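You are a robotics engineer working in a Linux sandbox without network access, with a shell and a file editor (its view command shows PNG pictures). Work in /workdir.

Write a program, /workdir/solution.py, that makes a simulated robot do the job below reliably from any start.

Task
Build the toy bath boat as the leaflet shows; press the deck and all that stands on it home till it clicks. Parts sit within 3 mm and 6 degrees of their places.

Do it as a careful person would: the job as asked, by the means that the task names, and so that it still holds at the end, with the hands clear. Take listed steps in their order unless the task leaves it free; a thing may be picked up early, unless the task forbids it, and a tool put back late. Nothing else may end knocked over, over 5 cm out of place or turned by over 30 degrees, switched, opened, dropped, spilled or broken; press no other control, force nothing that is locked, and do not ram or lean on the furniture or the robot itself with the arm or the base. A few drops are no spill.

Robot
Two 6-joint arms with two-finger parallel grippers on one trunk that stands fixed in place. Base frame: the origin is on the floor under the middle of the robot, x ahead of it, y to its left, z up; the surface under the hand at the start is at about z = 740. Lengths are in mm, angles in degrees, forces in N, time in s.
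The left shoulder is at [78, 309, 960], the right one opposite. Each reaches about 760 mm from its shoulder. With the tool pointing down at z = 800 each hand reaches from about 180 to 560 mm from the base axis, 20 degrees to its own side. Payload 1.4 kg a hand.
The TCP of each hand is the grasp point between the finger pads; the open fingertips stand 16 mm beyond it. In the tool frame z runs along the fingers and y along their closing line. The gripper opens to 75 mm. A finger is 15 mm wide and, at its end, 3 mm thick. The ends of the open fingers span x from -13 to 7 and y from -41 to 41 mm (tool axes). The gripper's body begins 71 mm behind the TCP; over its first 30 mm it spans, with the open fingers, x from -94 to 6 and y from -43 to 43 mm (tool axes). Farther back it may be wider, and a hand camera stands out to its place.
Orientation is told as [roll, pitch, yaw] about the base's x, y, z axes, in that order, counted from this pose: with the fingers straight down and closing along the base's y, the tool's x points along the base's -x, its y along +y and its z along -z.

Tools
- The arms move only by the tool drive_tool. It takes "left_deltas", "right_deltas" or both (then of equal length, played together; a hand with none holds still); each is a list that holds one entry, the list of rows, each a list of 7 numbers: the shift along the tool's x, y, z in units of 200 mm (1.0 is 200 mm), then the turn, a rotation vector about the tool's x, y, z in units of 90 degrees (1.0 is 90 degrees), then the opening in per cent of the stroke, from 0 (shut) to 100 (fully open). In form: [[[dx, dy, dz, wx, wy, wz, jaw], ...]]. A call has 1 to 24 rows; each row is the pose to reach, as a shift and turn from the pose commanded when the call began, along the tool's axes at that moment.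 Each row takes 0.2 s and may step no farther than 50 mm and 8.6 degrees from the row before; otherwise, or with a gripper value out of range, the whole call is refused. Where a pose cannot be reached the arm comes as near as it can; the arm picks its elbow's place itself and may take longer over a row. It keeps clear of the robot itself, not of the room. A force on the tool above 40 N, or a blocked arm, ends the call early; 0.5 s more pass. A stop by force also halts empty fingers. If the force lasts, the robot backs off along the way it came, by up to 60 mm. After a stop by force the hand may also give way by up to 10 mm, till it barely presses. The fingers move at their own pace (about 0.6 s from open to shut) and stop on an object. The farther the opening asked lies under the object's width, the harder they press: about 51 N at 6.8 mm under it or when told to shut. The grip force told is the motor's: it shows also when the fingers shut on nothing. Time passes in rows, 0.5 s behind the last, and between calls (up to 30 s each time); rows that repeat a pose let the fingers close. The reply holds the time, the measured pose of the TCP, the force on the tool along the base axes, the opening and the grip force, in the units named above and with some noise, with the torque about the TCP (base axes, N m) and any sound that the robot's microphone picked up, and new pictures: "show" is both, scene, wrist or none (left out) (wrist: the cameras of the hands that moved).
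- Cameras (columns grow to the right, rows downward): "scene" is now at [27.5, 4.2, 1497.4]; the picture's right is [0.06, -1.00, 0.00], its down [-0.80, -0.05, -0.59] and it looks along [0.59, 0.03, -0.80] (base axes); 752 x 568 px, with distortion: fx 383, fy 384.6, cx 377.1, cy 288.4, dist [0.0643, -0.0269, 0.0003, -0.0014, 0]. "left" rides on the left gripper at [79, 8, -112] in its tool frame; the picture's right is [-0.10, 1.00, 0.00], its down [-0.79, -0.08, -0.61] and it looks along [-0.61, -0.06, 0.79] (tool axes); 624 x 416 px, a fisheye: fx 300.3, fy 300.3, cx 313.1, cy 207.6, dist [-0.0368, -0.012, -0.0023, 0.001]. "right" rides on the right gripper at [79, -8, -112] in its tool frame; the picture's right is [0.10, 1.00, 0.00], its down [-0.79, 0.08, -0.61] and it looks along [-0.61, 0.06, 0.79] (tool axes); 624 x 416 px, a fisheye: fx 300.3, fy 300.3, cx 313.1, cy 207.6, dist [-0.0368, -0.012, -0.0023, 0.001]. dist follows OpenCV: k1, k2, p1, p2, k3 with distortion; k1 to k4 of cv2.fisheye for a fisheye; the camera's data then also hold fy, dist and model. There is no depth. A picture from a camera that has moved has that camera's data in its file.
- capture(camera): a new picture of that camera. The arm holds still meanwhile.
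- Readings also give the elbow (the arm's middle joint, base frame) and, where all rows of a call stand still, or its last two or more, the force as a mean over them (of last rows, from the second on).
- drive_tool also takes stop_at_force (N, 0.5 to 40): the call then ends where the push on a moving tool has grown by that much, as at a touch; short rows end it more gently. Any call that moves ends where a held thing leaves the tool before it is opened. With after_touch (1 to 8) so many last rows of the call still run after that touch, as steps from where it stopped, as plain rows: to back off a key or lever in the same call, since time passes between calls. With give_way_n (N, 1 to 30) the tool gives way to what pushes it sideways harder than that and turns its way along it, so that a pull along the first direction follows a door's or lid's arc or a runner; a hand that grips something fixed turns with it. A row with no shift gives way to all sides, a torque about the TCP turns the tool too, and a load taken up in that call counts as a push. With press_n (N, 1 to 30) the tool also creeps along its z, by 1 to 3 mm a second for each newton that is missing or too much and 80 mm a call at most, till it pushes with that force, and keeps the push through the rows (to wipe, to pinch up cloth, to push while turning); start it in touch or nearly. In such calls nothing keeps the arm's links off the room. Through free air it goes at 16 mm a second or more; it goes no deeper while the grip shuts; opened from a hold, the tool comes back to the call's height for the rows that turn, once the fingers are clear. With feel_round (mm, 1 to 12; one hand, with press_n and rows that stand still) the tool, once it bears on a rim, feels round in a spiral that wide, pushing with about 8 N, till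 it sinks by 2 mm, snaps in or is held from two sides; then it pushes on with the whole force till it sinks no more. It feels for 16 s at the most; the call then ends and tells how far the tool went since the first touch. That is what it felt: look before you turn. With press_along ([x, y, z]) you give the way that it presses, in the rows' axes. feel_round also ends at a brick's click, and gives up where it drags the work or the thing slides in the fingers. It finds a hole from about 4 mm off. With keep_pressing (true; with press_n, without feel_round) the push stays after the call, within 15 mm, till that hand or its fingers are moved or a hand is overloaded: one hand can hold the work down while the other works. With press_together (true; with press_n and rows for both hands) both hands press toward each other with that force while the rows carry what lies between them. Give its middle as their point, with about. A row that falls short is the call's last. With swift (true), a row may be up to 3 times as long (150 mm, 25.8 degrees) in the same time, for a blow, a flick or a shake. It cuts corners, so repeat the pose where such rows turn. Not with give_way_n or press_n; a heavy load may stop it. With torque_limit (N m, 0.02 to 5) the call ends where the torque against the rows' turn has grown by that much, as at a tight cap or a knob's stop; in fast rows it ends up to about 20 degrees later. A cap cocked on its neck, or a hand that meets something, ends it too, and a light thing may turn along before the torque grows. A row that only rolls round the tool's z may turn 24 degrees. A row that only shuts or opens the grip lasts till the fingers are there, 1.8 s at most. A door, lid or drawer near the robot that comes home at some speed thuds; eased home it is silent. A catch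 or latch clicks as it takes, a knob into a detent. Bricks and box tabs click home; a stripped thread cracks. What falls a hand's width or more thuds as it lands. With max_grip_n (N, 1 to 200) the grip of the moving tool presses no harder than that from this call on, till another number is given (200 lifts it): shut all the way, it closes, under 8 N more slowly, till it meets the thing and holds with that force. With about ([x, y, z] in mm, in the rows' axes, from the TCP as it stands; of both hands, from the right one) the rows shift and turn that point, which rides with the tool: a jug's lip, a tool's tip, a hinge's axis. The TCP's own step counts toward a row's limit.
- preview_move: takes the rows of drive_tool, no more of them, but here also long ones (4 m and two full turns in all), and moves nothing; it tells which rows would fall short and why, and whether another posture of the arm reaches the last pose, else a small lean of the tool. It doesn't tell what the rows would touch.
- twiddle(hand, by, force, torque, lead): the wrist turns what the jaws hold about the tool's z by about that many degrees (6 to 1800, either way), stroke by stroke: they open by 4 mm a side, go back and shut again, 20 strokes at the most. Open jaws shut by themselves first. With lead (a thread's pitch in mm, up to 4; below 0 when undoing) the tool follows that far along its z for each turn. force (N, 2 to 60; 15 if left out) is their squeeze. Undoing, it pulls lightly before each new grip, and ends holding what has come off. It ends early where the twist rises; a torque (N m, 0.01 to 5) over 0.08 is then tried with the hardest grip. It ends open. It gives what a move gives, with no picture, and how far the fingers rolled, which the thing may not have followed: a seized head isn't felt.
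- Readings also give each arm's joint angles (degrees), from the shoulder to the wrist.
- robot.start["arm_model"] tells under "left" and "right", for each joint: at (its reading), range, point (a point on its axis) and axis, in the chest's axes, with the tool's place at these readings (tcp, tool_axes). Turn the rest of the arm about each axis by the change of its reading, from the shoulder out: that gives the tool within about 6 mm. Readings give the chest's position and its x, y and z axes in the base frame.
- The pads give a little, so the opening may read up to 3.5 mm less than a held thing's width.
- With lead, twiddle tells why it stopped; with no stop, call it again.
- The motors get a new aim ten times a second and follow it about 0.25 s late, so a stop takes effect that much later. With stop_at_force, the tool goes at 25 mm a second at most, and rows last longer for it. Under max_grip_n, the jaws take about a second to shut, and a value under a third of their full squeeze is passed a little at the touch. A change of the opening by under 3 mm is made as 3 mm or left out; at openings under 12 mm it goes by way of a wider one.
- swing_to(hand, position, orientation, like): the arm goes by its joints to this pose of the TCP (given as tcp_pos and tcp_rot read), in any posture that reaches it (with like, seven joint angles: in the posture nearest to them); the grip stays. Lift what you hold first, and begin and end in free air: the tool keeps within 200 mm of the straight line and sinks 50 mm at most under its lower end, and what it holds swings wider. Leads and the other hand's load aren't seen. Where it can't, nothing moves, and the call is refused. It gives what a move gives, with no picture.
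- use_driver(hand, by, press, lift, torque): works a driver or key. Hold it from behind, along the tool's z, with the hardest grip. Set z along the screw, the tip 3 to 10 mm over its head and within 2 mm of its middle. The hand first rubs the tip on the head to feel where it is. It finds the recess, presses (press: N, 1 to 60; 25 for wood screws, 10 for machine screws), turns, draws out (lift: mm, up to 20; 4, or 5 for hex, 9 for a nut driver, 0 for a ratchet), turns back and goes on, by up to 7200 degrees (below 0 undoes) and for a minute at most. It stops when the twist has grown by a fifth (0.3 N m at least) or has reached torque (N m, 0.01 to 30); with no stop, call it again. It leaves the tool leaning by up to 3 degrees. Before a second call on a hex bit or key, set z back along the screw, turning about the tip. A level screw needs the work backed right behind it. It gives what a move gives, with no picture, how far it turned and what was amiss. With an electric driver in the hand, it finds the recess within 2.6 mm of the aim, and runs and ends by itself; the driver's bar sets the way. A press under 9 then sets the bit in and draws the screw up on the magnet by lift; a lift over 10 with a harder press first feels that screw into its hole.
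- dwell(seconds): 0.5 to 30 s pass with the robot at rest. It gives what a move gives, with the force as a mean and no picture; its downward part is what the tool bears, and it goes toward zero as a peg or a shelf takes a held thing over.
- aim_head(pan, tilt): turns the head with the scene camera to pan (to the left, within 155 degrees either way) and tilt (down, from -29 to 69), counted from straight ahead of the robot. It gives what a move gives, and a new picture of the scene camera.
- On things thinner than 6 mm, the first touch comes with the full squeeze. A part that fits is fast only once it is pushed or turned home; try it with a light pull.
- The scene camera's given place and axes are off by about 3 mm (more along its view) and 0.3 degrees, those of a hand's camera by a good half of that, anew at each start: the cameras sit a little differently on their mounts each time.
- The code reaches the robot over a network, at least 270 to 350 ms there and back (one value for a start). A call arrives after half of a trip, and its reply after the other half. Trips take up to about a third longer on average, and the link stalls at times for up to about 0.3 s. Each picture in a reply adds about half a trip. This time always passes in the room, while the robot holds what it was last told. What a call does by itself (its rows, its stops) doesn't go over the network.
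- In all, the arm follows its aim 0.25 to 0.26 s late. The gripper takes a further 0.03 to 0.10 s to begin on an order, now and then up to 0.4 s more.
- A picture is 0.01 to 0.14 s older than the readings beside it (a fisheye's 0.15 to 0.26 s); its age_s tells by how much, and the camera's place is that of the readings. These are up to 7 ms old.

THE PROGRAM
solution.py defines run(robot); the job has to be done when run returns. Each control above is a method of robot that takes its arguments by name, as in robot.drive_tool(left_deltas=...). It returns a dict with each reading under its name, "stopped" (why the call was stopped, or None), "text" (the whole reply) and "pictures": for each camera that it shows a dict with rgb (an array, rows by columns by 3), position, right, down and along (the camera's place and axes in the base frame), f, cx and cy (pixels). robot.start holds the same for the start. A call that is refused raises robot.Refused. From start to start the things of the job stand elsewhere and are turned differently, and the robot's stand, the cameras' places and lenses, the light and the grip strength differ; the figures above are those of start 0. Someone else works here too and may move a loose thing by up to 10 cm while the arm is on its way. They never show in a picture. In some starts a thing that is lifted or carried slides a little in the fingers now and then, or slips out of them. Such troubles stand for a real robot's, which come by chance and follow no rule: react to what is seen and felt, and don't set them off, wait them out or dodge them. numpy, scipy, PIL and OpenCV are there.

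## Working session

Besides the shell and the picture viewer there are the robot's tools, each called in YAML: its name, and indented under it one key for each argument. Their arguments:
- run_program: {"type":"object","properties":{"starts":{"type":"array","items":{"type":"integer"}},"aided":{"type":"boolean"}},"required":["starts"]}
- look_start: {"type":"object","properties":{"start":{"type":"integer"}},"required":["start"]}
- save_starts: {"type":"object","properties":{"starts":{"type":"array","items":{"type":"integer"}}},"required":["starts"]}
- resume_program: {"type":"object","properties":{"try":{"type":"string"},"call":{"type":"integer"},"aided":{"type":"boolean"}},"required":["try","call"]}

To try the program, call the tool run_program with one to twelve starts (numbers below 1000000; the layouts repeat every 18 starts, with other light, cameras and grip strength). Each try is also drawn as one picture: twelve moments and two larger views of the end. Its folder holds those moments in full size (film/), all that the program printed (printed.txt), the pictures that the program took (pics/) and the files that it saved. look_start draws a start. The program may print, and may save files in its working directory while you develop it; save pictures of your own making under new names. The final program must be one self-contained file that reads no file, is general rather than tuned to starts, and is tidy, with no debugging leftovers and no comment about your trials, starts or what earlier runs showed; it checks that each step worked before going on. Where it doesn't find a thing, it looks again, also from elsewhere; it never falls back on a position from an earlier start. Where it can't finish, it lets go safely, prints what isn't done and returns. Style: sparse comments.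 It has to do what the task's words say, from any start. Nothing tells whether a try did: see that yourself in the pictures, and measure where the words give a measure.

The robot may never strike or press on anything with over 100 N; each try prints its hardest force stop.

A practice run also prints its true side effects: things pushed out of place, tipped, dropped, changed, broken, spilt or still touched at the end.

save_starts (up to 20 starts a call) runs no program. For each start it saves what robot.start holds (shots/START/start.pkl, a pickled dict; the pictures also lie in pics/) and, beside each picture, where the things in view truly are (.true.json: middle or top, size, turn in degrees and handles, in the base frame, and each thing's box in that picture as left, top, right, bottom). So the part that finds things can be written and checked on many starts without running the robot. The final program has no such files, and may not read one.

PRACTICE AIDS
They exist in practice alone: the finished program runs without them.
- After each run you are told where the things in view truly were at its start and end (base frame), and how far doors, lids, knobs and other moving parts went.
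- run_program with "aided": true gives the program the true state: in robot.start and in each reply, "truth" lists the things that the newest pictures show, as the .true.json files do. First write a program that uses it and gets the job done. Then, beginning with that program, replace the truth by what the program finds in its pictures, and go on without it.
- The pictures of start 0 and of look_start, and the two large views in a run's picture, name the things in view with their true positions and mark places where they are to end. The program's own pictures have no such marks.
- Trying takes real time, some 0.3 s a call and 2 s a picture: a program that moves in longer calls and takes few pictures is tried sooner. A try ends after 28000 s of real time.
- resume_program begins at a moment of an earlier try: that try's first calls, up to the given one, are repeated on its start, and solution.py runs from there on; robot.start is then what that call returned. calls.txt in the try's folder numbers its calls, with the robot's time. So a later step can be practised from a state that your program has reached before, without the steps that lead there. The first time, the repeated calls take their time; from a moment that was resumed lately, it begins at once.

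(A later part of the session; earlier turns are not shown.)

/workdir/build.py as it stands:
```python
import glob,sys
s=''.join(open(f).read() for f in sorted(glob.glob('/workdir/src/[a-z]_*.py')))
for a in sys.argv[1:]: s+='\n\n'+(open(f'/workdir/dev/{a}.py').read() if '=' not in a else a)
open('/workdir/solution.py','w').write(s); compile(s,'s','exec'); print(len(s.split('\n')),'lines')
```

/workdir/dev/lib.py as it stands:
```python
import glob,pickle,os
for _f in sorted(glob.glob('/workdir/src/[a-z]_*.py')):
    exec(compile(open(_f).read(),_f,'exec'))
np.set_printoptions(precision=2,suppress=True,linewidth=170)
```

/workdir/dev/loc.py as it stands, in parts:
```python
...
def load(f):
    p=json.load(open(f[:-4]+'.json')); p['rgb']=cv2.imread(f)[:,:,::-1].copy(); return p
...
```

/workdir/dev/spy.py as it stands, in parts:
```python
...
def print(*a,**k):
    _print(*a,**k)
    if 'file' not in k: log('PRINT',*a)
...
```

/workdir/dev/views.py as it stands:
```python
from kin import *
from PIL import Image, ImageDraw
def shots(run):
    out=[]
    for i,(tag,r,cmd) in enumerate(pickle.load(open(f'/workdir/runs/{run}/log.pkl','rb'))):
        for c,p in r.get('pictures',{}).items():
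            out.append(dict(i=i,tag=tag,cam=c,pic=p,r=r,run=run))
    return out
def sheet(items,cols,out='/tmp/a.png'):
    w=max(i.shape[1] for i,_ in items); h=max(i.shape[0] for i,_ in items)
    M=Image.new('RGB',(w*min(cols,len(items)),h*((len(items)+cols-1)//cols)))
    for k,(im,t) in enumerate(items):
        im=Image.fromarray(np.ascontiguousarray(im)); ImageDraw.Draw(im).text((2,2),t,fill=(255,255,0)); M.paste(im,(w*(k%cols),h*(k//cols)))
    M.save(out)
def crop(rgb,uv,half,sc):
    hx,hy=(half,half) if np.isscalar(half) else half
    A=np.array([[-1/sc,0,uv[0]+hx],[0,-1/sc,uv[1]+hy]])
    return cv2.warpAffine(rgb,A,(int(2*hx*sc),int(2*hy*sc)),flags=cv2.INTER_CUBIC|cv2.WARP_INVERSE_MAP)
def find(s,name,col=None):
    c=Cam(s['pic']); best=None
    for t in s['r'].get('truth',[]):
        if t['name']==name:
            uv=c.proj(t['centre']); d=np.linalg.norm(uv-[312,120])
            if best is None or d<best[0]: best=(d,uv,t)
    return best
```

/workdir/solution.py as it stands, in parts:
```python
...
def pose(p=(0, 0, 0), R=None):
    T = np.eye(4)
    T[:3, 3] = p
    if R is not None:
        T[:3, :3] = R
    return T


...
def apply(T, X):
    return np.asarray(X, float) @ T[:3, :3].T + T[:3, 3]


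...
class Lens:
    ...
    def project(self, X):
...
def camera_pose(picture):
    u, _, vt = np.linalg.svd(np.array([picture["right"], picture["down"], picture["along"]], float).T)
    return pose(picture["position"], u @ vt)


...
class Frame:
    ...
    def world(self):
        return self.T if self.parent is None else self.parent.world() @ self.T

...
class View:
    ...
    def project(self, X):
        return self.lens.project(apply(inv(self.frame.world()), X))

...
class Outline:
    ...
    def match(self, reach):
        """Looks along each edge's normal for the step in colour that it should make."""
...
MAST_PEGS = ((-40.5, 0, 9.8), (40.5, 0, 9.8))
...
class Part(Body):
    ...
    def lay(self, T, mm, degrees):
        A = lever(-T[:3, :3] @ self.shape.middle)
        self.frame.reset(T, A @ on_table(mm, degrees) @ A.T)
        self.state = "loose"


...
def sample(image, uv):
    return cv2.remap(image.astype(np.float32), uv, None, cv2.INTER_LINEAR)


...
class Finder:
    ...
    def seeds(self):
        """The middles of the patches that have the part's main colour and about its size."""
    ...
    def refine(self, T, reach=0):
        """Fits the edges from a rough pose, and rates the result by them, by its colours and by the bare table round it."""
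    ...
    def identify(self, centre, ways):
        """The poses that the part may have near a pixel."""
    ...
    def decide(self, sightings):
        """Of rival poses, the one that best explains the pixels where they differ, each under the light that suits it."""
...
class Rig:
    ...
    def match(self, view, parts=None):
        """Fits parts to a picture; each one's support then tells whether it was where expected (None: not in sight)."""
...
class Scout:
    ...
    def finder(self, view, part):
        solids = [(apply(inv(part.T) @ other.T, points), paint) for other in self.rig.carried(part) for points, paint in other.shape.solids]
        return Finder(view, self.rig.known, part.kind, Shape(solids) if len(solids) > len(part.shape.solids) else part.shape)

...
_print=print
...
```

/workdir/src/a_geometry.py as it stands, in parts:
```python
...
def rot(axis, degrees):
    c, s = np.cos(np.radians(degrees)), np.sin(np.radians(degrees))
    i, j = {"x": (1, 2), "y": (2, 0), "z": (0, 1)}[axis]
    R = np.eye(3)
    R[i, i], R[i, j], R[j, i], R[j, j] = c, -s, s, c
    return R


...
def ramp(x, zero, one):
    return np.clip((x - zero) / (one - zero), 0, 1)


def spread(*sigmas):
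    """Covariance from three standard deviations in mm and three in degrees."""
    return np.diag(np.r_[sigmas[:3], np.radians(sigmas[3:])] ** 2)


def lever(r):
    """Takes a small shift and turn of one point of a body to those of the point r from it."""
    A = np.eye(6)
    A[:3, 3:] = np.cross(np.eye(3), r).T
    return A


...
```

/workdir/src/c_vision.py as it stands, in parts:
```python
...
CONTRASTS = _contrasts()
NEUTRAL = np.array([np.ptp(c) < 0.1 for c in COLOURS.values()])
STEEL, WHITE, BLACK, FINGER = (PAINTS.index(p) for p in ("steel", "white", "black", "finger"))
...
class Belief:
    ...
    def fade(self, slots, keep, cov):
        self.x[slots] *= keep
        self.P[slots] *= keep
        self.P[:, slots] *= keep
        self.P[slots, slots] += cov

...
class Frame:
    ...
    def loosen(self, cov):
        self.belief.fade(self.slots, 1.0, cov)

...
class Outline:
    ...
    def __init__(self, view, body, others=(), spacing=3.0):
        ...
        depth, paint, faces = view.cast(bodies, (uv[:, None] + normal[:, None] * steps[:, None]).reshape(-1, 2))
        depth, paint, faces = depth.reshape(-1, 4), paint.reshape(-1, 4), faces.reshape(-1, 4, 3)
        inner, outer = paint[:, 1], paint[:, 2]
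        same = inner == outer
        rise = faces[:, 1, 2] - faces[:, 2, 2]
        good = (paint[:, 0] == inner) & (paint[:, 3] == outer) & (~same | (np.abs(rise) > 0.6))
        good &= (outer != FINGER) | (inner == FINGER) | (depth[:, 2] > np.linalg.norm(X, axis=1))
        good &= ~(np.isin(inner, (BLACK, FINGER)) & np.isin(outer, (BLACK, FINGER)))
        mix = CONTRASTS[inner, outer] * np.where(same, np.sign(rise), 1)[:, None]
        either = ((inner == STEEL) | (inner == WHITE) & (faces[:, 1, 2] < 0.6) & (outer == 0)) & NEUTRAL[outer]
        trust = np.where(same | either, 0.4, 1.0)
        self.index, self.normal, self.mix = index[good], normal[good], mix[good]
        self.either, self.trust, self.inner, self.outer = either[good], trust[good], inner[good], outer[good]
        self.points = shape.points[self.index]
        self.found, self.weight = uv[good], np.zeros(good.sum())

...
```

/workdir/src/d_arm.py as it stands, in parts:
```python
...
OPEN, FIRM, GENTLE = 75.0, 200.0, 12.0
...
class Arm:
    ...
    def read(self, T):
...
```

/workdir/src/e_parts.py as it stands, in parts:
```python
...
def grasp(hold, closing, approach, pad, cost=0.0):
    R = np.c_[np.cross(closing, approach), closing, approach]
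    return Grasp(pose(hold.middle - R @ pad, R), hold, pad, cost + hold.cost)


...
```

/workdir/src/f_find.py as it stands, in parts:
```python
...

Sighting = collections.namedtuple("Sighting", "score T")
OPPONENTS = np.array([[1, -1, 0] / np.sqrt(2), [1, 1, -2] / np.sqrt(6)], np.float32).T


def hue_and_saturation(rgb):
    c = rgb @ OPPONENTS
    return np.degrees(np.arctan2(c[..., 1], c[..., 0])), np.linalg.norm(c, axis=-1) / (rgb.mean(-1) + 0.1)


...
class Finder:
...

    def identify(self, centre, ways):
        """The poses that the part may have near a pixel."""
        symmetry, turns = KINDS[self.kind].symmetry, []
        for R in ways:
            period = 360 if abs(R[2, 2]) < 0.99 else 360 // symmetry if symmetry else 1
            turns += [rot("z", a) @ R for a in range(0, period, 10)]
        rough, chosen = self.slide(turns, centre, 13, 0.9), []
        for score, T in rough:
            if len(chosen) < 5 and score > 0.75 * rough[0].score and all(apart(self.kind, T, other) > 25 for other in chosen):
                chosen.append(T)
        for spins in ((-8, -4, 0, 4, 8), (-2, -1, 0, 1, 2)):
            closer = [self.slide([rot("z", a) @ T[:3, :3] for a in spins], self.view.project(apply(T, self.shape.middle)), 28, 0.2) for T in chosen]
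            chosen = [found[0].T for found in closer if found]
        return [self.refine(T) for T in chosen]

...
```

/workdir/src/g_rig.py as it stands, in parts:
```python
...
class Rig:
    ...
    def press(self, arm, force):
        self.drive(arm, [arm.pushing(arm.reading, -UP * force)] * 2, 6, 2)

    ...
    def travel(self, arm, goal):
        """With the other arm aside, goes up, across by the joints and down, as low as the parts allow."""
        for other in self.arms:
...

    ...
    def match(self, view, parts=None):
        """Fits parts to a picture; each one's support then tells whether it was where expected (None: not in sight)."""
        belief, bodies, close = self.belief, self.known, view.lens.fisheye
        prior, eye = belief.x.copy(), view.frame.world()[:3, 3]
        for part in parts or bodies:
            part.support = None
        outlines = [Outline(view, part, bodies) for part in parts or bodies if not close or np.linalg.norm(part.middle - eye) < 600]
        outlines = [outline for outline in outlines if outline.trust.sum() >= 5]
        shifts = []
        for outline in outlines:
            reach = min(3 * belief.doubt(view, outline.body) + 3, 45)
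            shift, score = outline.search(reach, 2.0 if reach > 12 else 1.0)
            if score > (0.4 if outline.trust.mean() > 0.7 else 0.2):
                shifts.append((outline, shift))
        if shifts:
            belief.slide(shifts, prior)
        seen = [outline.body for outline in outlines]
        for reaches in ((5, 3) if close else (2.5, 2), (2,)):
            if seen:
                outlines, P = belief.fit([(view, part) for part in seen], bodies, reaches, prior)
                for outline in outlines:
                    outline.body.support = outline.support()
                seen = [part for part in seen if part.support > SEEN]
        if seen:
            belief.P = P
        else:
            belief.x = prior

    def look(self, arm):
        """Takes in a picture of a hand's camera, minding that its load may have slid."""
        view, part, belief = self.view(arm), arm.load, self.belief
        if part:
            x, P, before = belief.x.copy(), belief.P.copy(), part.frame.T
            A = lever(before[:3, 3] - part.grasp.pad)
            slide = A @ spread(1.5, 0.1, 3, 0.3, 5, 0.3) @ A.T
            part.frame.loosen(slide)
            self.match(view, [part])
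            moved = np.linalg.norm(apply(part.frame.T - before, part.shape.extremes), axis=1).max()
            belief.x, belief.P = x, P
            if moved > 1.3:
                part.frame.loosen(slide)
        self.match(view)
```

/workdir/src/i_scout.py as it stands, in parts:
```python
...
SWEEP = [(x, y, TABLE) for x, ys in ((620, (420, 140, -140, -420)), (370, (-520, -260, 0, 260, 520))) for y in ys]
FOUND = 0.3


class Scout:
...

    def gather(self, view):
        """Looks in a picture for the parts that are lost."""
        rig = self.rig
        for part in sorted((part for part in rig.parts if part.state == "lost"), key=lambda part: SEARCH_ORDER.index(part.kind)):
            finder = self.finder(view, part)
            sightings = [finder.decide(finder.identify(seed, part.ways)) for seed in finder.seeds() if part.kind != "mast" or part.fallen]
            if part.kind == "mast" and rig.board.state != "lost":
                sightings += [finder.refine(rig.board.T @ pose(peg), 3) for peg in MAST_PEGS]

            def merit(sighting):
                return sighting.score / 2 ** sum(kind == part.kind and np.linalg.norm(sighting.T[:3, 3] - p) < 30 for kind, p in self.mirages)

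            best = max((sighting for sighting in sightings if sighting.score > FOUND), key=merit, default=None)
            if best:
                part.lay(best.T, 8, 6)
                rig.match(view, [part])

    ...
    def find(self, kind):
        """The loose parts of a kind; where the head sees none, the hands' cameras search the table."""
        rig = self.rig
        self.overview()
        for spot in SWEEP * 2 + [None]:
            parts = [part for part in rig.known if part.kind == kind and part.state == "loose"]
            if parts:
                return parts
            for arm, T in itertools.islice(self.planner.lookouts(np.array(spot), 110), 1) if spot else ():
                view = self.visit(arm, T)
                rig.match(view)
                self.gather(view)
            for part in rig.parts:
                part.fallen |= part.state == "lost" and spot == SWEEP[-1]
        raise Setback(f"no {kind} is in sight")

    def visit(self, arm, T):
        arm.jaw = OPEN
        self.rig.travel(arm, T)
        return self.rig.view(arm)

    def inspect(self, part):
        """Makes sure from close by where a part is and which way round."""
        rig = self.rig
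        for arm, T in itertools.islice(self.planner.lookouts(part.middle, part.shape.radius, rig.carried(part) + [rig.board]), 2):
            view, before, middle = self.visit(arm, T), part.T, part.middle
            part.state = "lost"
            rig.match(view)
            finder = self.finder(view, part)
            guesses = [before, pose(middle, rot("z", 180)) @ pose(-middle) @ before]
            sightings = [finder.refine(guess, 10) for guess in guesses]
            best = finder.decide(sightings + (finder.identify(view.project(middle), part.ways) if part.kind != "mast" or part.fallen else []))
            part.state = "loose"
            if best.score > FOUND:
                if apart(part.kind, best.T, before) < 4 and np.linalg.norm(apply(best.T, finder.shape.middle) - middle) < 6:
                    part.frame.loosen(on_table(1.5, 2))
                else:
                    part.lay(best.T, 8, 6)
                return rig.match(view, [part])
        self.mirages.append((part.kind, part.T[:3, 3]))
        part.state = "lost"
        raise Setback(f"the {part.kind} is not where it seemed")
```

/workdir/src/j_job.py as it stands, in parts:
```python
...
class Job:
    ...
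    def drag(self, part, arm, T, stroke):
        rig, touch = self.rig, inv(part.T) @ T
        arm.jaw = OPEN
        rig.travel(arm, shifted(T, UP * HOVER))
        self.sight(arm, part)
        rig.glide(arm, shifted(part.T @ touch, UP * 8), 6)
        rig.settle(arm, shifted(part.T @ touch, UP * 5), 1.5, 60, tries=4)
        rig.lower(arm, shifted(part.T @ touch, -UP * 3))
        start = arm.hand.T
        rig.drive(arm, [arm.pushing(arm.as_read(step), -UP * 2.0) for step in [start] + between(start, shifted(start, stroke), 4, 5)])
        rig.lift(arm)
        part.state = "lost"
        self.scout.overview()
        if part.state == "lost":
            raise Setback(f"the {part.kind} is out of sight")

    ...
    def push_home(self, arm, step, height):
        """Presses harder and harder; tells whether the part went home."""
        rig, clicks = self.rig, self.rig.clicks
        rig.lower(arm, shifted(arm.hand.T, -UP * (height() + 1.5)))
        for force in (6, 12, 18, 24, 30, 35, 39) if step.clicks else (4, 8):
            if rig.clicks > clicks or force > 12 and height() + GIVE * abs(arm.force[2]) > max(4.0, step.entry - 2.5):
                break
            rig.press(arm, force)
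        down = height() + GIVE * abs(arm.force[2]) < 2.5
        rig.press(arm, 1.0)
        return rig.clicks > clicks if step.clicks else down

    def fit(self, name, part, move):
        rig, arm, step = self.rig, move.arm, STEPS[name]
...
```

```bash
cd /workdir && ls runs/014_start10 runs/014_start10/pics runs/014_start10/ov | head -60; head -n 30 runs/014_start10/log.txt; cat dev/ov.py; cat dev/data.py; cat dev/t12.py
```

```text
runs/014_start10:
calls.txt
film
film.png
log.txt
out.pkl
ov
pics
printed.txt
solution.py

runs/014_start10/ov:
0007.jpg
0008.jpg
0010.jpg
0011.jpg
0014.jpg
0023.jpg
0028.jpg
0036.jpg
0040.jpg
0048.jpg
0060.jpg
0064.jpg
0072.jpg
0076.jpg
0080.jpg
0084.jpg
0088.jpg
0096.jpg
0100.jpg
0104.jpg
0108.jpg
0112.jpg
0116.jpg
0120.jpg
0125.jpg
0133.jpg
0148.jpg
0153.jpg
0157.jpg
0161.jpg
0165.jpg
0173.jpg
0177.jpg
0181.jpg
0185.jpg
0190.jpg
0198.jpg
0202.jpg
0206.jpg
0210.jpg
0214.jpg
0223.jpg
0227.jpg
0235.jpg
0239.jpg
0247.jpg
0251.jpg
0263.jpg
  look 7 scene  
  found 7 hull [ 299.9 -169.   760. ] up [ 0. -0.  1.] support 0.93  true-est [-0.9 -0.   0. ] tilt 0 yaw 133.0/134
  found 7 deck [560.4 -72.1 756.8] up [-0. -0.  1.] support 0.98  true-est [-0.4 -1.9  0.2] tilt 0 yaw -31.0/-31
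  found 7 board [ 441.7 -401.4  750. ] up [ 0. -0.  1.] support 0.99 
  found 7 cabin [ 267.5 -482.7  758. ] up [ 0. -0.  1.] support 0.67  true-est [-3.5  2.7 -0. ] tilt 0 yaw 162.0/162
  found 7 axle [625.2 194.3 765.2] up [-0.  0.  1.] support 0.7  true-est [ 1.8 -0.3 -0.2] tilt 0 yaw 102.0/102
  found 7 wheelhouse [ 516.8 -218.9  753. ] up [-1.  0. -0.] support 0.92  true-est [-1.8 -0.1 -0. ] tilt 90 yaw -176.0/-48
  found 7 roof [ 338.5 -407.   749.5] up [0. 0. 1.] support 1.0  true-est [-3.5  2.  -0.5] tilt 0 yaw 124.0/124
  found 7 stack [ 445.3 -240.   748.9] up [1.  0.1 0. ] support 1.0  true-est [-2.3  1.   0.1] tilt 90 yaw 54.0/146
  found 7 stack [ 496.8 -278.8  748.9] up [1.  0.1 0. ] support 0.84  true-est [-2.8 -0.2  0.1] tilt 90 yaw -94.0/-5
  found 7 ring [447.9 168.1 744.5] up [0. 0. 1.] support 0.86  true-est [ 0.1  0.9 -0.5] tilt 0 yaw 176.0/-6
  found 7 ring [481.3  75.  744.5] up [0. 0. 1.] support 0.83  true-est [-0.3 -0.  -0.5] tilt 0 yaw 150.0/-16
  found 7 pennant [ 557.  -298.6  743.8] up [ 0.2  1.  -0. ] support 0.96  true-est [-2.   0.6  0.2] tilt 90 yaw -7.0/-7
  found 7 beacon [ 370.9 -294.5  748.9] up [ 0. -0.  1.] support 1.0  true-est [-2.9  2.5  0.1] tilt 0 yaw -82.0/-2
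  found 7 bollard [327.5 172.6 748. ] up [ 0. -0.  1.] support 1.0  true-est [0.5 1.4 0. ] tilt 0 yaw -80.0/-6
  found 7 bollard [564.1  65.7 748. ] up [ 0. -0.  1.] support 1.0  true-est [-0.1 -0.7  0. ] tilt 0 yaw 135.0/-10
  found 7 ballast [289.3 102.5 749. ] up [ 0. -0.  1.] support 0.89  true-est [-0.3  0.5  0. ] tilt 0 yaw 87.0/88
  look 8 hand  
  look 10 hand hull=0.7 
  look 11 hand hull=0.9 
  look 14 hand hull=1.0 
  look 23 hand hull=0.8 whee=0.0 
  look 28 hand hull=0.8 
  look 36 hand hull=0.8 
  look 40 hand hull=0.7 
  look 48 hand hull=0.8 
  look 60 hand hull=0.7 
  look 64 hand hull=0.8 
  look 72 hand hull=0.8 
  look 76 hand hull=0.9 ball=0.2 
import sys,cv2,numpy as np,glob
from views import sheet
run=glob.glob('/workdir/runs/'+sys.argv[1]+'*')[0]; box=eval(sys.argv[2]); it=[]
for n in sys.argv[3:]:
    im=cv2.imread(f'{run}/ov/{int(n):04d}.jpg')[:,:,::-1]
    it.append((im[box[1]:box[3],box[0]:box[2]] if box else im,n))
sheet(it,max(1,min(len(it),1900//it[0][0].shape[1])))
from lib import *
import glob,json
from views import sheet,crop
NAMES={'red boat hull':'hull','beige boat deck':'deck','white cabin':'cabin','blue wheelhouse':'wheelhouse','red roof':'roof','black bollard':'bollard','yellow smokestack':'stack','white mast':'mast','blue pennant':'pennant','orange life ring':'ring','green beacon':'beacon','steel ballast block':'ballast','green paddle axle':'axle'}
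def load(pat='01[12]_*'):
    out=[]
    for f in sorted(glob.glob(f'/workdir/runs/{pat}/views.pkl')):
        for d in pickle.load(open(f,'rb')): d['start']=int(f.split('start')[1].split('/')[0]); out.append(d)
    return out
def view_of(d):
    return View(d['pic'],Frame(d['eye']),[Body(gripper(round(2*w)/2,s),Frame(T)) for T,w,s in d['hands']])
from data import *
import sys,time
from draw import overlay
def truth_pose(t):
    n=NAMES[t['name']]; shape=SHAPES[n]
    R=rot('z',t['yaw']) if t['tilt']==0 else rot('z',t['yaw']+180)@rot('y',-90) if n!='pennant' else rot('z',t['yaw'])@rot('x',90)@rot('z',10)
    T=resting(shape,R,np.array(t['centre']))
    if n=='mast': T[2,3]+=10
    return T
def err(d,kind,T):
    m=apply(T,SHAPES[kind].middle); ts=[t for t in d['truth'] if NAMES.get(t['name'])==kind.replace('board','mast')]
    if not ts: return 'notruth'
    t=min(ts,key=lambda t:np.linalg.norm(t['centre']-m)); TT=truth_pose(t)
    if kind=='board': return f"mast at {apply(inv(T),t['centre'])[:2].round(1)} dyaw {wrap(heading(T[:3,0])-t['yaw'],180):.0f}"
    return f"{np.linalg.norm(t['centre']-m):.1f}mm {apart(kind,T,TT):.0f}deg"
ORDER=['hull','deck','board','cabin','axle','wheelhouse','roof','stack','ring','pennant','beacon','bollard','ballast']
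if __name__=='__main__':
  for d in [d for d in load() if d['tag']=='scene']:
    v=view_of(d); known=[]; t0=time.time(); print('==',d['start'])
    for kind in ORDER:
        f=Finder(v,known); ways=rests(kind) if kind in('stack','wheelhouse','pennant') else rests(kind)[:1]
        S=[]
        for c in f.seeds(kind)[:6]:
            s=f.identify(kind,c,ways)
            if s: f.refine(kind,s[0].T); S.append((s[0],getattr(f,'terms',None)))
        S.sort(key=lambda s:-s[0].score); n=2 if kind in('ring','bollard','stack') else 1
        print(f'  {kind:10s}',' | '.join(f'{s.score:.2f} {np.round(t,1)} {err(d,kind,s.T)}' for s,t in S[:n]),' || ',[f'{s.score:.2f}' for s,t in S[n:]])
        for s,t in S[:n]: known.append(Body(SHAPES[kind],Frame(s.T)))
        if kind=='board':
            for t in d['truth']:
                if t['name']=='white mast': known.append(Body(SHAPES['mast'],Frame(truth_pose(t))))
    print(time.time()-t0)
```

```bash
cd /workdir && cat > /tmp/c.py <<'E'
import cv2,numpy as np,glob,json,pickle
ims=[]
for s in range(18):
    f=glob.glob(f'/workdir/shots/{s}/pics/*scene.png')[0]
    t=json.load(open(f.replace('.png','.true.json')))
    t=t if isinstance(t,list) else t.get('things',t)
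    m=[x for x in t if 'mast' in x['name']]
    if not m: continue
    b=m[0]['box']; im=cv2.imread(f); c=((b[0]+b[2])//2,(b[1]+b[3])//2)
    im=cv2.copyMakeBorder(im,60,60,60,60,0)
    cr=im[int(c[1])+10:int(c[1])+110,int(c[0])+10:int(c[0])+110]
    cr=cv2.resize(cr,None,fx=3,fy=3,interpolation=cv2.INTER_CUBIC); cv2.putText(cr,str(s),(5,20),0,.7,(0,0,255),2); ims.append(cr)
while len(ims)%6: ims.append(ims[0]*0)
cv2.imwrite('/tmp/a.png',np.vstack([np.hstack(ims[i:i+6]) for i in range(0,len(ims),6)]))
E
python /tmp/c.py; ls runs/014_start10/film | head -3; ls runs/012_start10
```

```text
00_0s.png
01_16s.png
02_48s.png
calls.txt
film
film.png
log.txt
ov
pics
printed.txt
solution.pyTraceback (most recent call last):
  File "/tmp/c.py", line 9, in <module>
    b=m[0]['box']; im=cv2.imread(f); c=((b[0]+b[2])//2,(b[1]+b[3])//2)
      ~~~~^^^^^^^
KeyError: 'box'
```

View /tmp/a.png

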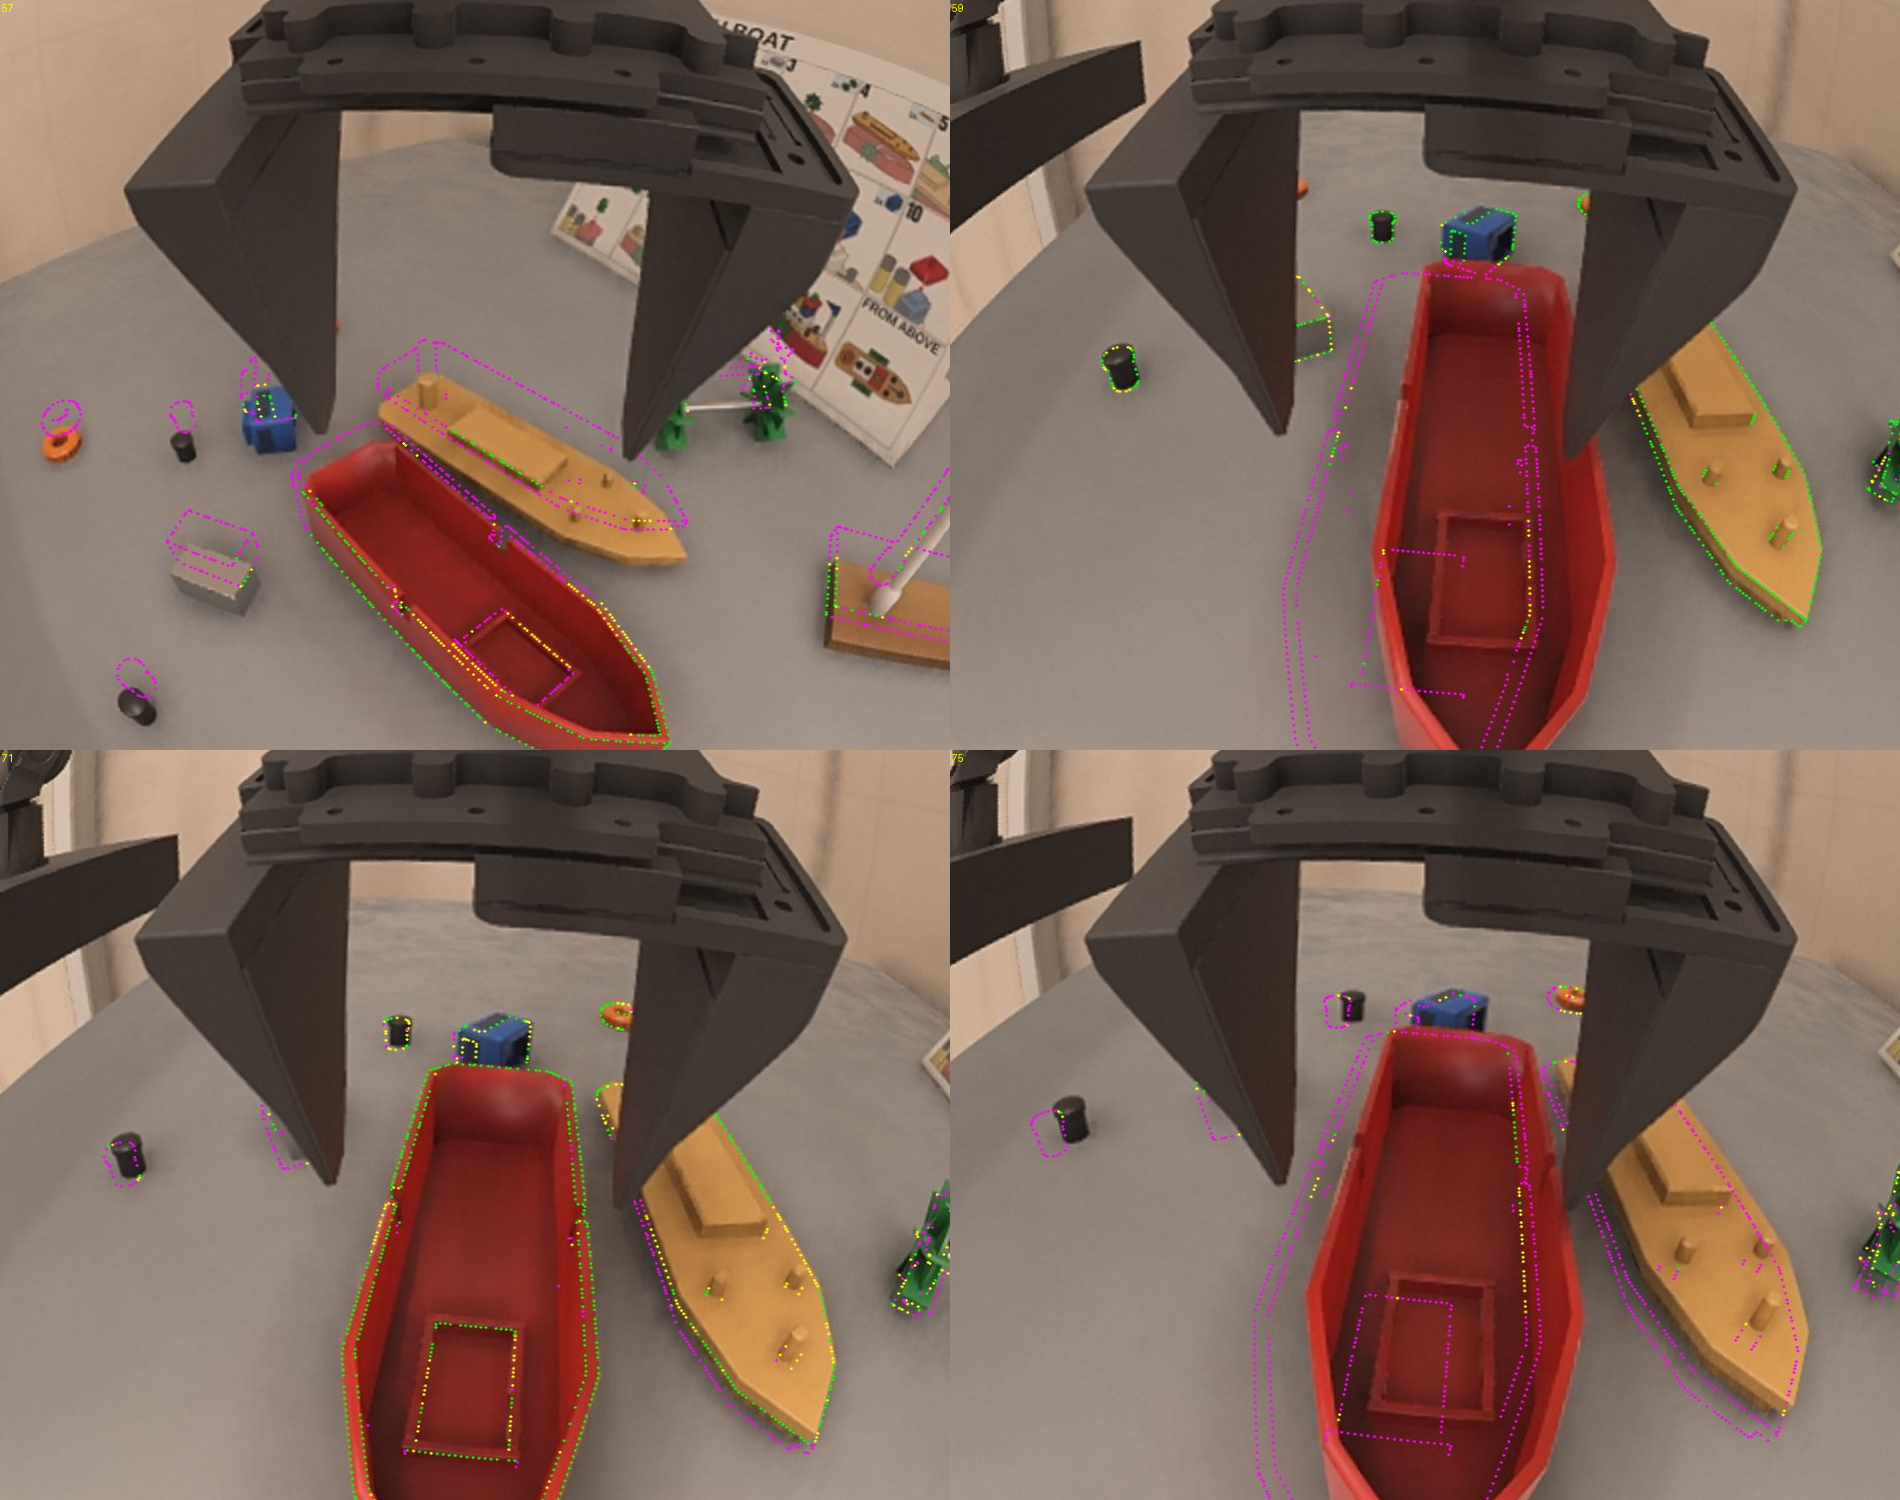

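```bash
cd /workdir && python -c "
import json,glob
t=json.load(open(glob.glob('shots/10/pics/*scene.true.json')[0])); print(type(t)); print([x for x in (t if isinstance(t,list) else t['things']) if 'mast' in x['name']])"; sed -i "s/m\[0\]\['box'\]/[v for k,v in m[0].items() if 'box' in k or 'pix' in k][0]/" /tmp/c.py; python /tmp/c.py
```

```text
<class 'dict'>
[{'name': 'white mast', 'centre': [417.0, -367.0, 795.0], 'size': [14.0, 14.0, 90.0], 'yaw': -58.0, 'tilt': 0, 'foot_top_z': [750.0, 840.0], 'box': [473, 246, 478, 261]}]Traceback (most recent call last):
  File "/tmp/c.py", line 9, in <module>
    b=[v for k,v in m[0].items() if 'box' in k or 'pix' in k][0]; im=cv2.imread(f); c=((b[0]+b[2])//2,(b[1]+b[3])//2)
      ~~~~~~~~~~~~~~~~~~~~~~~~~~~~~~~~~~~~~~~~~~~~~~~~~~~~~~~^^^
IndexError: list index out of range
```

```bash
cd /workdir && sed -i "s/if 'mast' in x\['name'\]\]/if 'mast' in x['name'] and 'box' in x]/" /tmp/c.py; python /tmp/c.py
```

```text
(no output)
```

View /tmp/a.png

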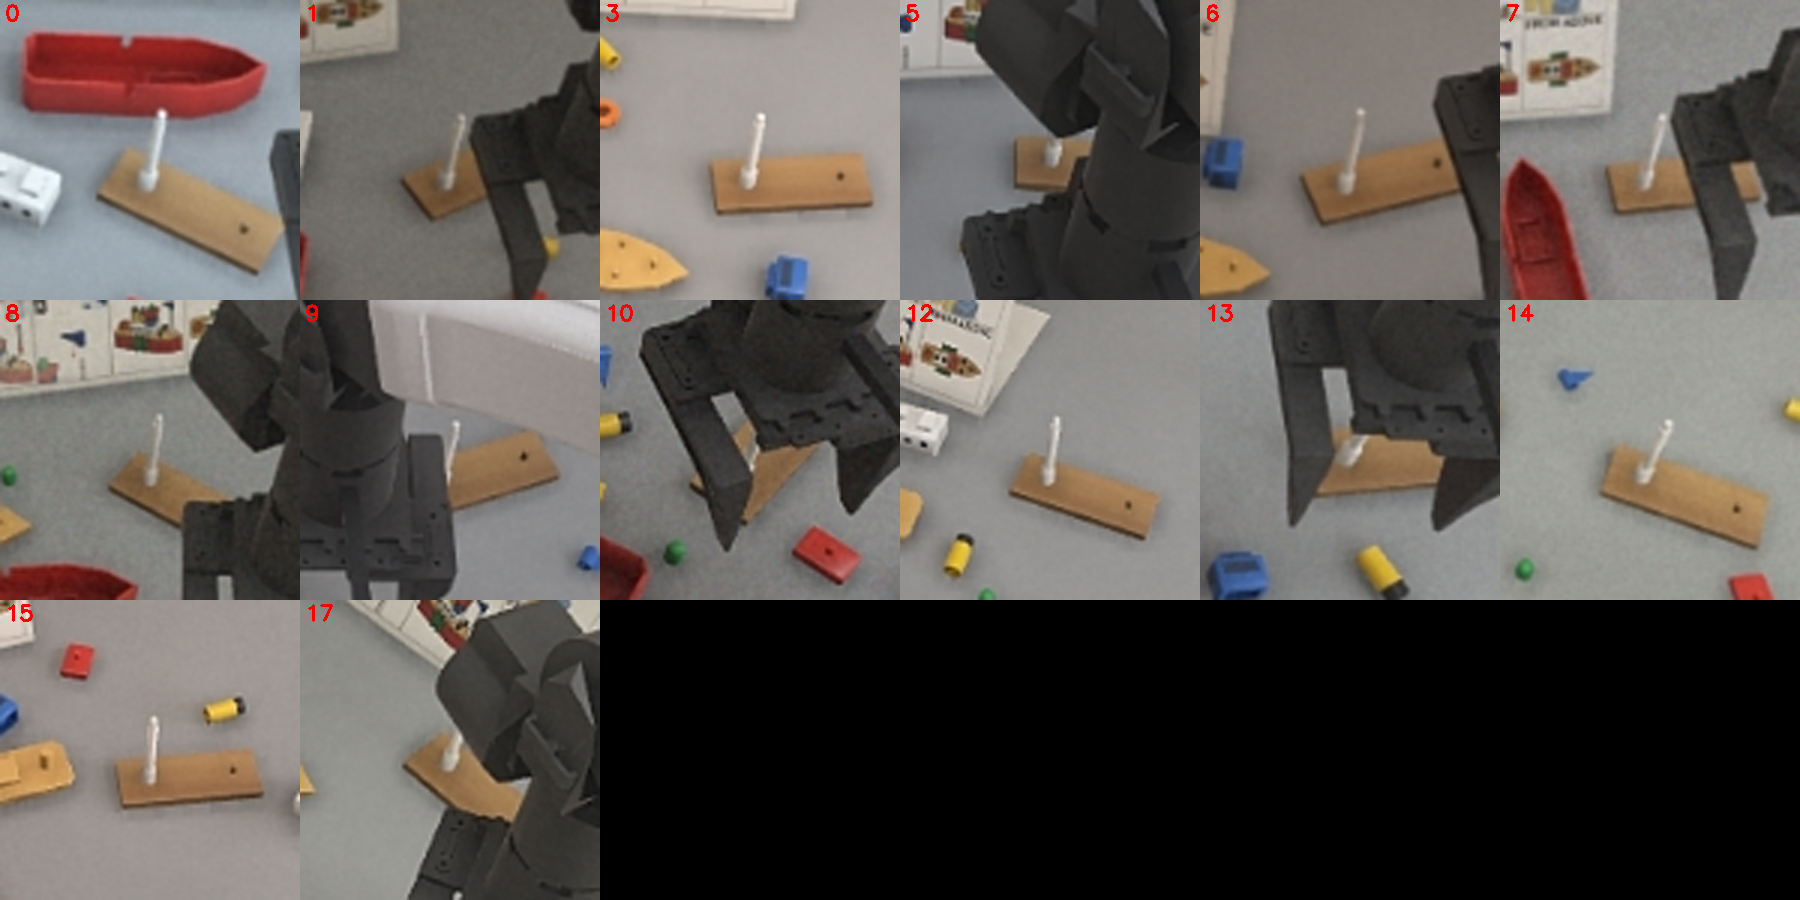

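```bash
cd /workdir && ls runs/014_start10/pics | head -12; cat dev/lib.py; cat dev/loc.py | head -40; cat runs/014_start10/pics/*007*scene*.json | head -30
```

```text
000_left.json
000_left.png
000_right.json
000_right.png
000_scene.json
000_scene.png
001_left.json
001_left.png
002_right.json
002_right.png
003_scene.json
003_scene.png
import glob,pickle,os
for _f in sorted(glob.glob('/workdir/src/[a-z]_*.py')):
    exec(compile(open(_f).read(),_f,'exec'))
np.set_printoptions(precision=2,suppress=True,linewidth=170)
import sys; sys.path.insert(0,'/workdir'); import json,glob,os
from fake import *
def load(f):
    p=json.load(open(f[:-4]+'.json')); p['rgb']=cv2.imread(f)[:,:,::-1].copy(); return p
def localize(view,frame,bodies,reach=40):
    b=frame.belief; prior=b.x.copy(); sh=[]
    for body in bodies:
        o=Outline(view,body,bodies)
        if o.trust.sum()>8:
            s,sc=o.search(reach,2.0)
            if sc>0.4: sh.append((o,s))
    b.slide(sh,prior)
    ol,P=b.fit([(view,o.body) for o,_ in sh],bodies,(6,4,2),prior)
    ol=[o for o in ol if o.support()>.4]
    ol,P=b.fit([(view,o.body) for o in ol],bodies,(3,2),prior)
    return ol
if __name__=='__main__':
    run=glob.glob('/workdir/runs/'+sys.argv[1])[0]; s=int(run.split('start')[1])%18; hand=sys.argv[2]; last=int(sys.argv[3]); skip=sys.argv[4:]
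    job=world(s); arm=job.rig.arms[HANDS.index(hand)]
    bodies=[Body(p.shape,Frame(p.T)) for p in job.rig.known if p.kind not in skip+['pennant','board']]
    mount=inv(arm.reading)@camera_pose(job.rig.robot.start['pictures'][hand])
    np.set_printoptions(precision=2,suppress=True,linewidth=190)
    for f in sorted(glob.glob(f'{run}/pics/*_{hand}.png'),key=lambda f:int(os.path.basename(f).split('_')[0])):
        n=int(os.path.basename(f).split('_')[0])
        if n>last: break
        p=load(f); b=Belief(); T=camera_pose(p)@inv(mount); H=Frame(T,None,b,b.grow(spread(15,15,15,5,5,5)))
        v=View(p,Frame(mount,H),[Body(gripper(70,arm.side),H)])
        try: ol=localize(v,H,bodies)
        except Exception as e: solution._print(n,'fail'); continue
        q=arm.joints(T); solution._print(n,len(ol),q.round(),'dq',arm.joints(H.T)-q,'gap',gap(H.T,T)*[1,1,1,57.3,57.3,57.3])cat: 'runs/014_start10/pics/*007*scene*.json': No such file or directory
```

```bash
cd /workdir && cat dev/fake.py; ls runs/01[2-5]*/pics/004_scene.png; cat runs/014_start10/pics/004_scene.json
```

```text
import sys; sys.path.insert(0,'/workdir'); import pickle,json,time
import solution
from solution import *
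solution.LOG=open('/dev/null','w')
class R: pass
def world(s):
    r=R(); r.start=pickle.load(open(f'/workdir/shots/{s}/start.pkl','rb')); r.Refused=KeyError
    job=Job(Spy(r)); T={}
    for c in ('scene','left','right'):
        tr=json.load(open(f'/workdir/shots/{s}/pics/000_{c}.true.json'))['things']
        for t in tr: T[(t['name'],tuple(t['centre']))]=t
    for t in T.values():
        if t['name'] in NAMES: next(p for p in job.rig.parts if p.kind==NAMES[t['name']] and p.state=='lost').lay(truth_pose(t),1.5,2)
        if t['name']=='white mast': M=rot('z',t['yaw']); job.rig.board.lay(pose(np.r_[t['centre'][:2],740]+M@[40.5,0,0],M),1,1)
    return job
if __name__=='__main__':
  for s in map(int,sys.argv[1:]):
    job=world(s); rig=job.rig; out=[]; lost=[p.kind for p in rig.parts if p.state=='lost']
    def pick(part,move):
        T=part.T@move.grasp.T; U=move.goal@move.grasp.T; job._t=f"{part.kind[:4]}:{move.arm.name[0]}{angle(T[:3,2],-UP):.0f}>{angle(U[:3,2],-UP):.0f}"+(f"p{list(PAD_POINTS).index(move.grasp.pad)}" if move.grasp.pad not in (DEEP,SHORT) else '')+(f"h{[h is move.grasp.hold for h in KINDS[part.kind].holds].index(True)}" if move.grasp.hold.cost>1 else '')+f'({move.cost:.1f})'; part.origin=part.middle
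    def put(part,move): out.append(job._t); part.lay(resting(part.shape,part.shape.toppled(move.goal[:3,:3]),apply(move.goal,part.shape.middle)),1,1)
    def drag(part,arm,T,stroke): out.append(f'DRAG-{part.kind}:{arm.name[0]}{angle(T[:3,2],-UP):.0f}'); part.lay(shifted(part.T,stroke*.6),1,1)
    def fit(name,part,move): part.frame.reset(inv(job.fitted[STEPS[name].on].T)@move.goal,PLAY[0],job.fitted[STEPS[name].on].frame); part.state='fitted'; job.fitted[name]=part; out.append('+'+move.arm.name[0])
    def inspect(part):
        if not list(itertools.islice(job.planner.lookouts(part.middle,part.shape.radius,[part,rig.board]),1)): out.append('NOLOOK-'+part.kind)
    def find(kind):
        r=[p for p in rig.known if p.kind==kind and p.state=='loose']
        if not r: raise Setback('unknown')
        return r
    job.pick,job.put,job.drag,job.fit,job.scout.inspect,job.scout.find=pick,put,drag,fit,inspect,find
    t=time.time()
    for name in ['hull']+list(STEPS):
        try: job.moor() if name=='hull' else job.add(name)
        except Setback as e:
            out.append(f'SETBACK({name} {e})')
            if name in('hull','deck','cabin','wheelhouse','roof','mast'): break
    solution._print(s,lost,' '.join(out),f'{time.time()-t:.0f}s',flush=True)ls: cannot access 'runs/01[2-5]*/pics/004_scene.png': No such file or directory
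cat: runs/014_start10/pics/004_scene.json: No such file or directory
```

```bash
cd /workdir && ls runs/01[2-5]*/pics/00[4-9]_scene.png; cat runs/014_start10/pics/006_scene.json; head -12 runs/014_start10/calls.txt
```

```text
runs/012_start10/pics/009_scene.png
runs/012_start11/pics/009_scene.png
runs/012_start2/pics/009_scene.png
runs/014_start10/pics/009_scene.png
runs/014_start11/pics/009_scene.png
runs/014_start13/pics/009_scene.png
runs/014_start17/pics/008_scene.png
runs/014_start6/pics/007_scene.png
runs/015_start11/pics/009_scene.png
1 0.2 s capture
2 0.8 s capture
3 2.6 s aim_head
4 8.5 s drive_tool
5 10.8 s drive_tool
6 15.4 s drive_tool
7 15.8 s capture
8 31.5 s capture
9 36.6 s drive_tool
10 37.0 s capture
11 37.9 s capture
12 43.2 s drive_toolcat: runs/014_start10/pics/006_scene.json: No such file or directory
```

```bash
cd /workdir && python build.py spy && cat > dev/t26.py <<'E'
from loc import *
import solution
for run in sorted(glob.glob('/workdir/runs/01[24]_start*')):
    s=int(run.split('start')[1]); f=sorted(glob.glob(run+'/pics/*_scene.png'))[2]
    job=world(s); rig=job.rig; truth=[p.T for p in rig.parts if p.kind=='mast' and p.state!='lost']
    for p in rig.parts: p.state='lost'
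    pic=load(f); rig.head.parent.base=camera_pose(pic); v=View(pic,rig.head,[]); rig.robot.pic=pic
    sc=job.scout
    for kind in ('hull','deck','board'):
        part=next(p for p in rig.parts if p.kind==kind); fd=sc.finder(v,part)
        best=max([fd.decide(fd.identify(seed,part.ways)) for seed in fd.seeds()],key=lambda s:s.score); part.lay(best.T,8,6); rig.match(v,[part])
    part=next(p for p in rig.parts if p.kind=='mast'); fd=sc.finder(v,part); out=[]
    for peg in MAST_PEGS:
        T=rig.board.T@pose(peg); r=fd.refine(T,3)
        uv=v.project(apply(T,[(0,0,z) for z in range(8,80,4)])).astype(np.float32)
        a=sample(fd.relative,uv[None])[0]
        out.append(f'{r.score:.2f} min-channel {a.min(1).mean():.2f} {a.min(1)[:4].mean():.2f} d {np.linalg.norm(T[:3,3]-truth[0][:3,3]) if truth else -1:.0f}')
    solution._print(s,out)
E
cd dev && python t26.py
```

```text
2004 lines
10 ['0.00 min-channel 0.81 0.46 d 83', '0.00 min-channel 0.85 0.88 d 3']
11 ['0.00 min-channel 0.81 0.56 d 85', '0.74 min-channel 1.10 1.05 d 4']
2 ['0.00 min-channel 0.83 0.59 d 77', '0.96 min-channel 1.17 1.18 d 9']
8 ['0.00 min-channel 0.84 0.58 d 81', '0.77 min-channel 1.09 1.09 d 1']
10 ['0.00 min-channel 0.81 0.46 d 83', '0.00 min-channel 0.86 0.88 d 3']
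11 ['0.00 min-channel 0.81 0.56 d 84', '0.77 min-channel 1.10 1.05 d 4']
13 ['0.03 min-channel 0.77 0.52 d 91', '0.60 min-channel 1.01 1.01 d 11']
17 ['0.01 min-channel 0.81 0.58 d 82', '0.89 min-channel 1.20 1.24 d 2']
6 ['0.00 min-channel 0.84 0.56 d 81', '0.75 min-channel 1.02 1.05 d 2']
8 ['0.01 min-channel 0.84 0.58 d 81', '0.77 min-channel 1.11 1.11 d 0']
```

```bash
cd /workdir && python - <<'E'
import re
def sub(f,a,b):
    s=open(f).read(); assert s.count(a)==1,(f,a,s.count(a)); open(f,'w').write(s.replace(a,b))
sub('src/c_vision.py','''        mix = CONTRASTS[inner, outer] *''','''        # The sides of steel mirror what is round them.
        good &= (inner != STEEL) | (faces[:, 1, 2] > 0.6) | NEUTRAL[outer]
        mix = CONTRASTS[inner, outer] *''')
sub('src/f_find.py','''    def identify(self, centre, ways):''','''    def on_peg(self, T):
        """Rates a mast on a peg of the board; where its thin shaft hardly shows, its pale foot on the wood does."""
        foot = self.view.project(apply(T, [[(0, 0, z) for z in range(4, 14, 3)]])).astype(np.float32)
        colour = sample(self.relative, foot).mean((0, 1))
        pale = ramp(hue_and_saturation(colour)[1], 0.32, 0.18) * ramp(colour.mean(), 0.5, 0.65)
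        return max(self.refine(T, 6), Sighting(1.2 * FOUND * pale, T), key=lambda sighting: sighting.score)

    def identify(self, centre, ways):''')
sub('src/f_find.py','''Sighting = collections.namedtuple("Sighting", "score T")
''','''Sighting = collections.namedtuple("Sighting", "score T")
FOUND = 0.3
''')
sub('src/i_scout.py','''FOUND = 0.3
''','')
sub('src/i_scout.py','''            sightings = [finder.decide(finder.identify(seed, part.ways)) for seed in finder.seeds() if part.kind != "mast" or part.fallen]
            if part.kind == "mast" and rig.board.state != "lost":
                sightings += [finder.refine(rig.board.T @ pose(peg), 3) for peg in MAST_PEGS]
''','''            sightings = [finder.decide(self.sightings(finder, part, seed)) for seed in finder.seeds() or [None]]
''')
sub('src/i_scout.py','''    def gather(self, view):''','''    def sightings(self, finder, part, pixel):
        board = self.rig.board
        pegs = [finder.on_peg(board.T @ pose(peg)) for peg in MAST_PEGS if part.kind == "mast" and board.state != "lost"]
        return pegs + (finder.identify(pixel, part.ways) if pixel is not None and (part.kind != "mast" or part.fallen) else [])

    def gather(self, view):''')
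sub('src/i_scout.py','''            view, before, middle = self.visit(arm, T), part.T, part.middle
            part.state = "lost"
            rig.match(view)
            finder = self.finder(view, part)
            guesses = [before, pose(middle, rot("z", 180)) @ pose(-middle) @ before]
            sightings = [finder.refine(guess, 10) for guess in guesses]
            best = finder.decide(sightings + (finder.identify(view.project(middle), part.ways) if part.kind != "mast" or part.fallen else []))
''','''            arm.jaw = OPEN
            rig.travel(arm, T)
            part.state = "lost"
            view, before, middle = rig.look(arm), part.T, part.middle
            finder = self.finder(view, part)
            guesses = [before, pose(middle, rot("z", 180)) @ pose(-middle) @ before]
            best = finder.decide([finder.refine(guess, 10) for guess in guesses] + self.sightings(finder, part, view.project(middle)))
''')
sub('src/i_scout.py','''                view = self.visit(arm, T)
                rig.match(view)
                self.gather(view)
''','''                arm.jaw = OPEN
                rig.travel(arm, T)
                self.gather(rig.look(arm))
''')
sub('src/i_scout.py','''    def visit(self, arm, T):
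        arm.jaw = OPEN
        self.rig.travel(arm, T)
        return self.rig.view(arm)

''','')
s=open('src/g_rig.py').read()
i=s.index('    def look(self, arm):')
s=s[:i]+'''    def allow_slide(self, view, part):
        """Lets a held part lie elsewhere in the fingers if the picture is then clearly better explained."""
        belief, before, supports = self.belief, part.frame.T, []
        A = lever(before[:3, 3] - part.grasp.pad)
        x, P, slide = belief.x, belief.P, A @ spread(1.5, 0.1, 3, 0.3, 5, 0.3) @ A.T
        for share in (0, 1):
            belief.x, belief.P = x.copy(), P.copy()
            part.frame.loosen(share * slide)
            self.match(view, [part])
            supports.append(part.support or 0.0)
        belief.x, belief.P = x, P
        if supports[1] > supports[0] + 0.12:
            part.frame.loosen(slide)

    def look(self, arm):
        """Takes in a picture of a hand's camera; if nothing in it is where expected, another one, trusting the arm less."""
        for again in (True, False):
            view = self.view(arm)
            if arm.load:
                self.allow_slide(view, arm.load)
            x, P = self.belief.x.copy(), self.belief.P.copy()
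            self.match(view)
            supports = [part.support for part in self.known if part.support is not None and part.state != "held"]
            if not again or max(supports, default=1) > 0.5:
                return view
            self.belief.x, self.belief.P = x, P
            self.belief.fade(arm.rest, 1.0, spread(5, 5, 5, 1.2, 1.2, 1.2))
'''
s=s.replace('+ 3, 45)','+ 3, 70)')
open('src/g_rig.py','w').write(s)
sub('src/j_job.py','''                break
            rig.press(arm, force)
''','''                break
            try:
                rig.press(arm, force)
            except Setback:
                break
''')
E
python build.py spy && cd dev && sed -i 's/r=fd.refine(T,3)/r=fd.on_peg(T)/' t26.py && python t26.py
```

```text
2027 lines
10 ['0.00 min-channel 0.81 0.46 d 83', '0.36 min-channel 0.85 0.88 d 3']
11 ['0.00 min-channel 0.81 0.56 d 85', '0.77 min-channel 1.10 1.05 d 4']
2 ['0.00 min-channel 0.83 0.59 d 77', '0.96 min-channel 1.17 1.18 d 9']
8 ['0.01 min-channel 0.84 0.58 d 81', '0.74 min-channel 1.09 1.09 d 1']
10 ['0.00 min-channel 0.81 0.46 d 83', '0.36 min-channel 0.86 0.88 d 3']
11 ['0.00 min-channel 0.81 0.56 d 84', '0.77 min-channel 1.10 1.05 d 4']
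13 ['0.02 min-channel 0.77 0.52 d 91', '0.60 min-channel 1.01 1.01 d 11']
17 ['0.01 min-channel 0.81 0.58 d 82', '0.86 min-channel 1.20 1.24 d 2']
6 ['0.00 min-channel 0.84 0.56 d 81', '0.73 min-channel 1.02 1.05 d 2']
8 ['0.00 min-channel 0.84 0.58 d 81', '0.78 min-channel 1.11 1.11 d 0']
```

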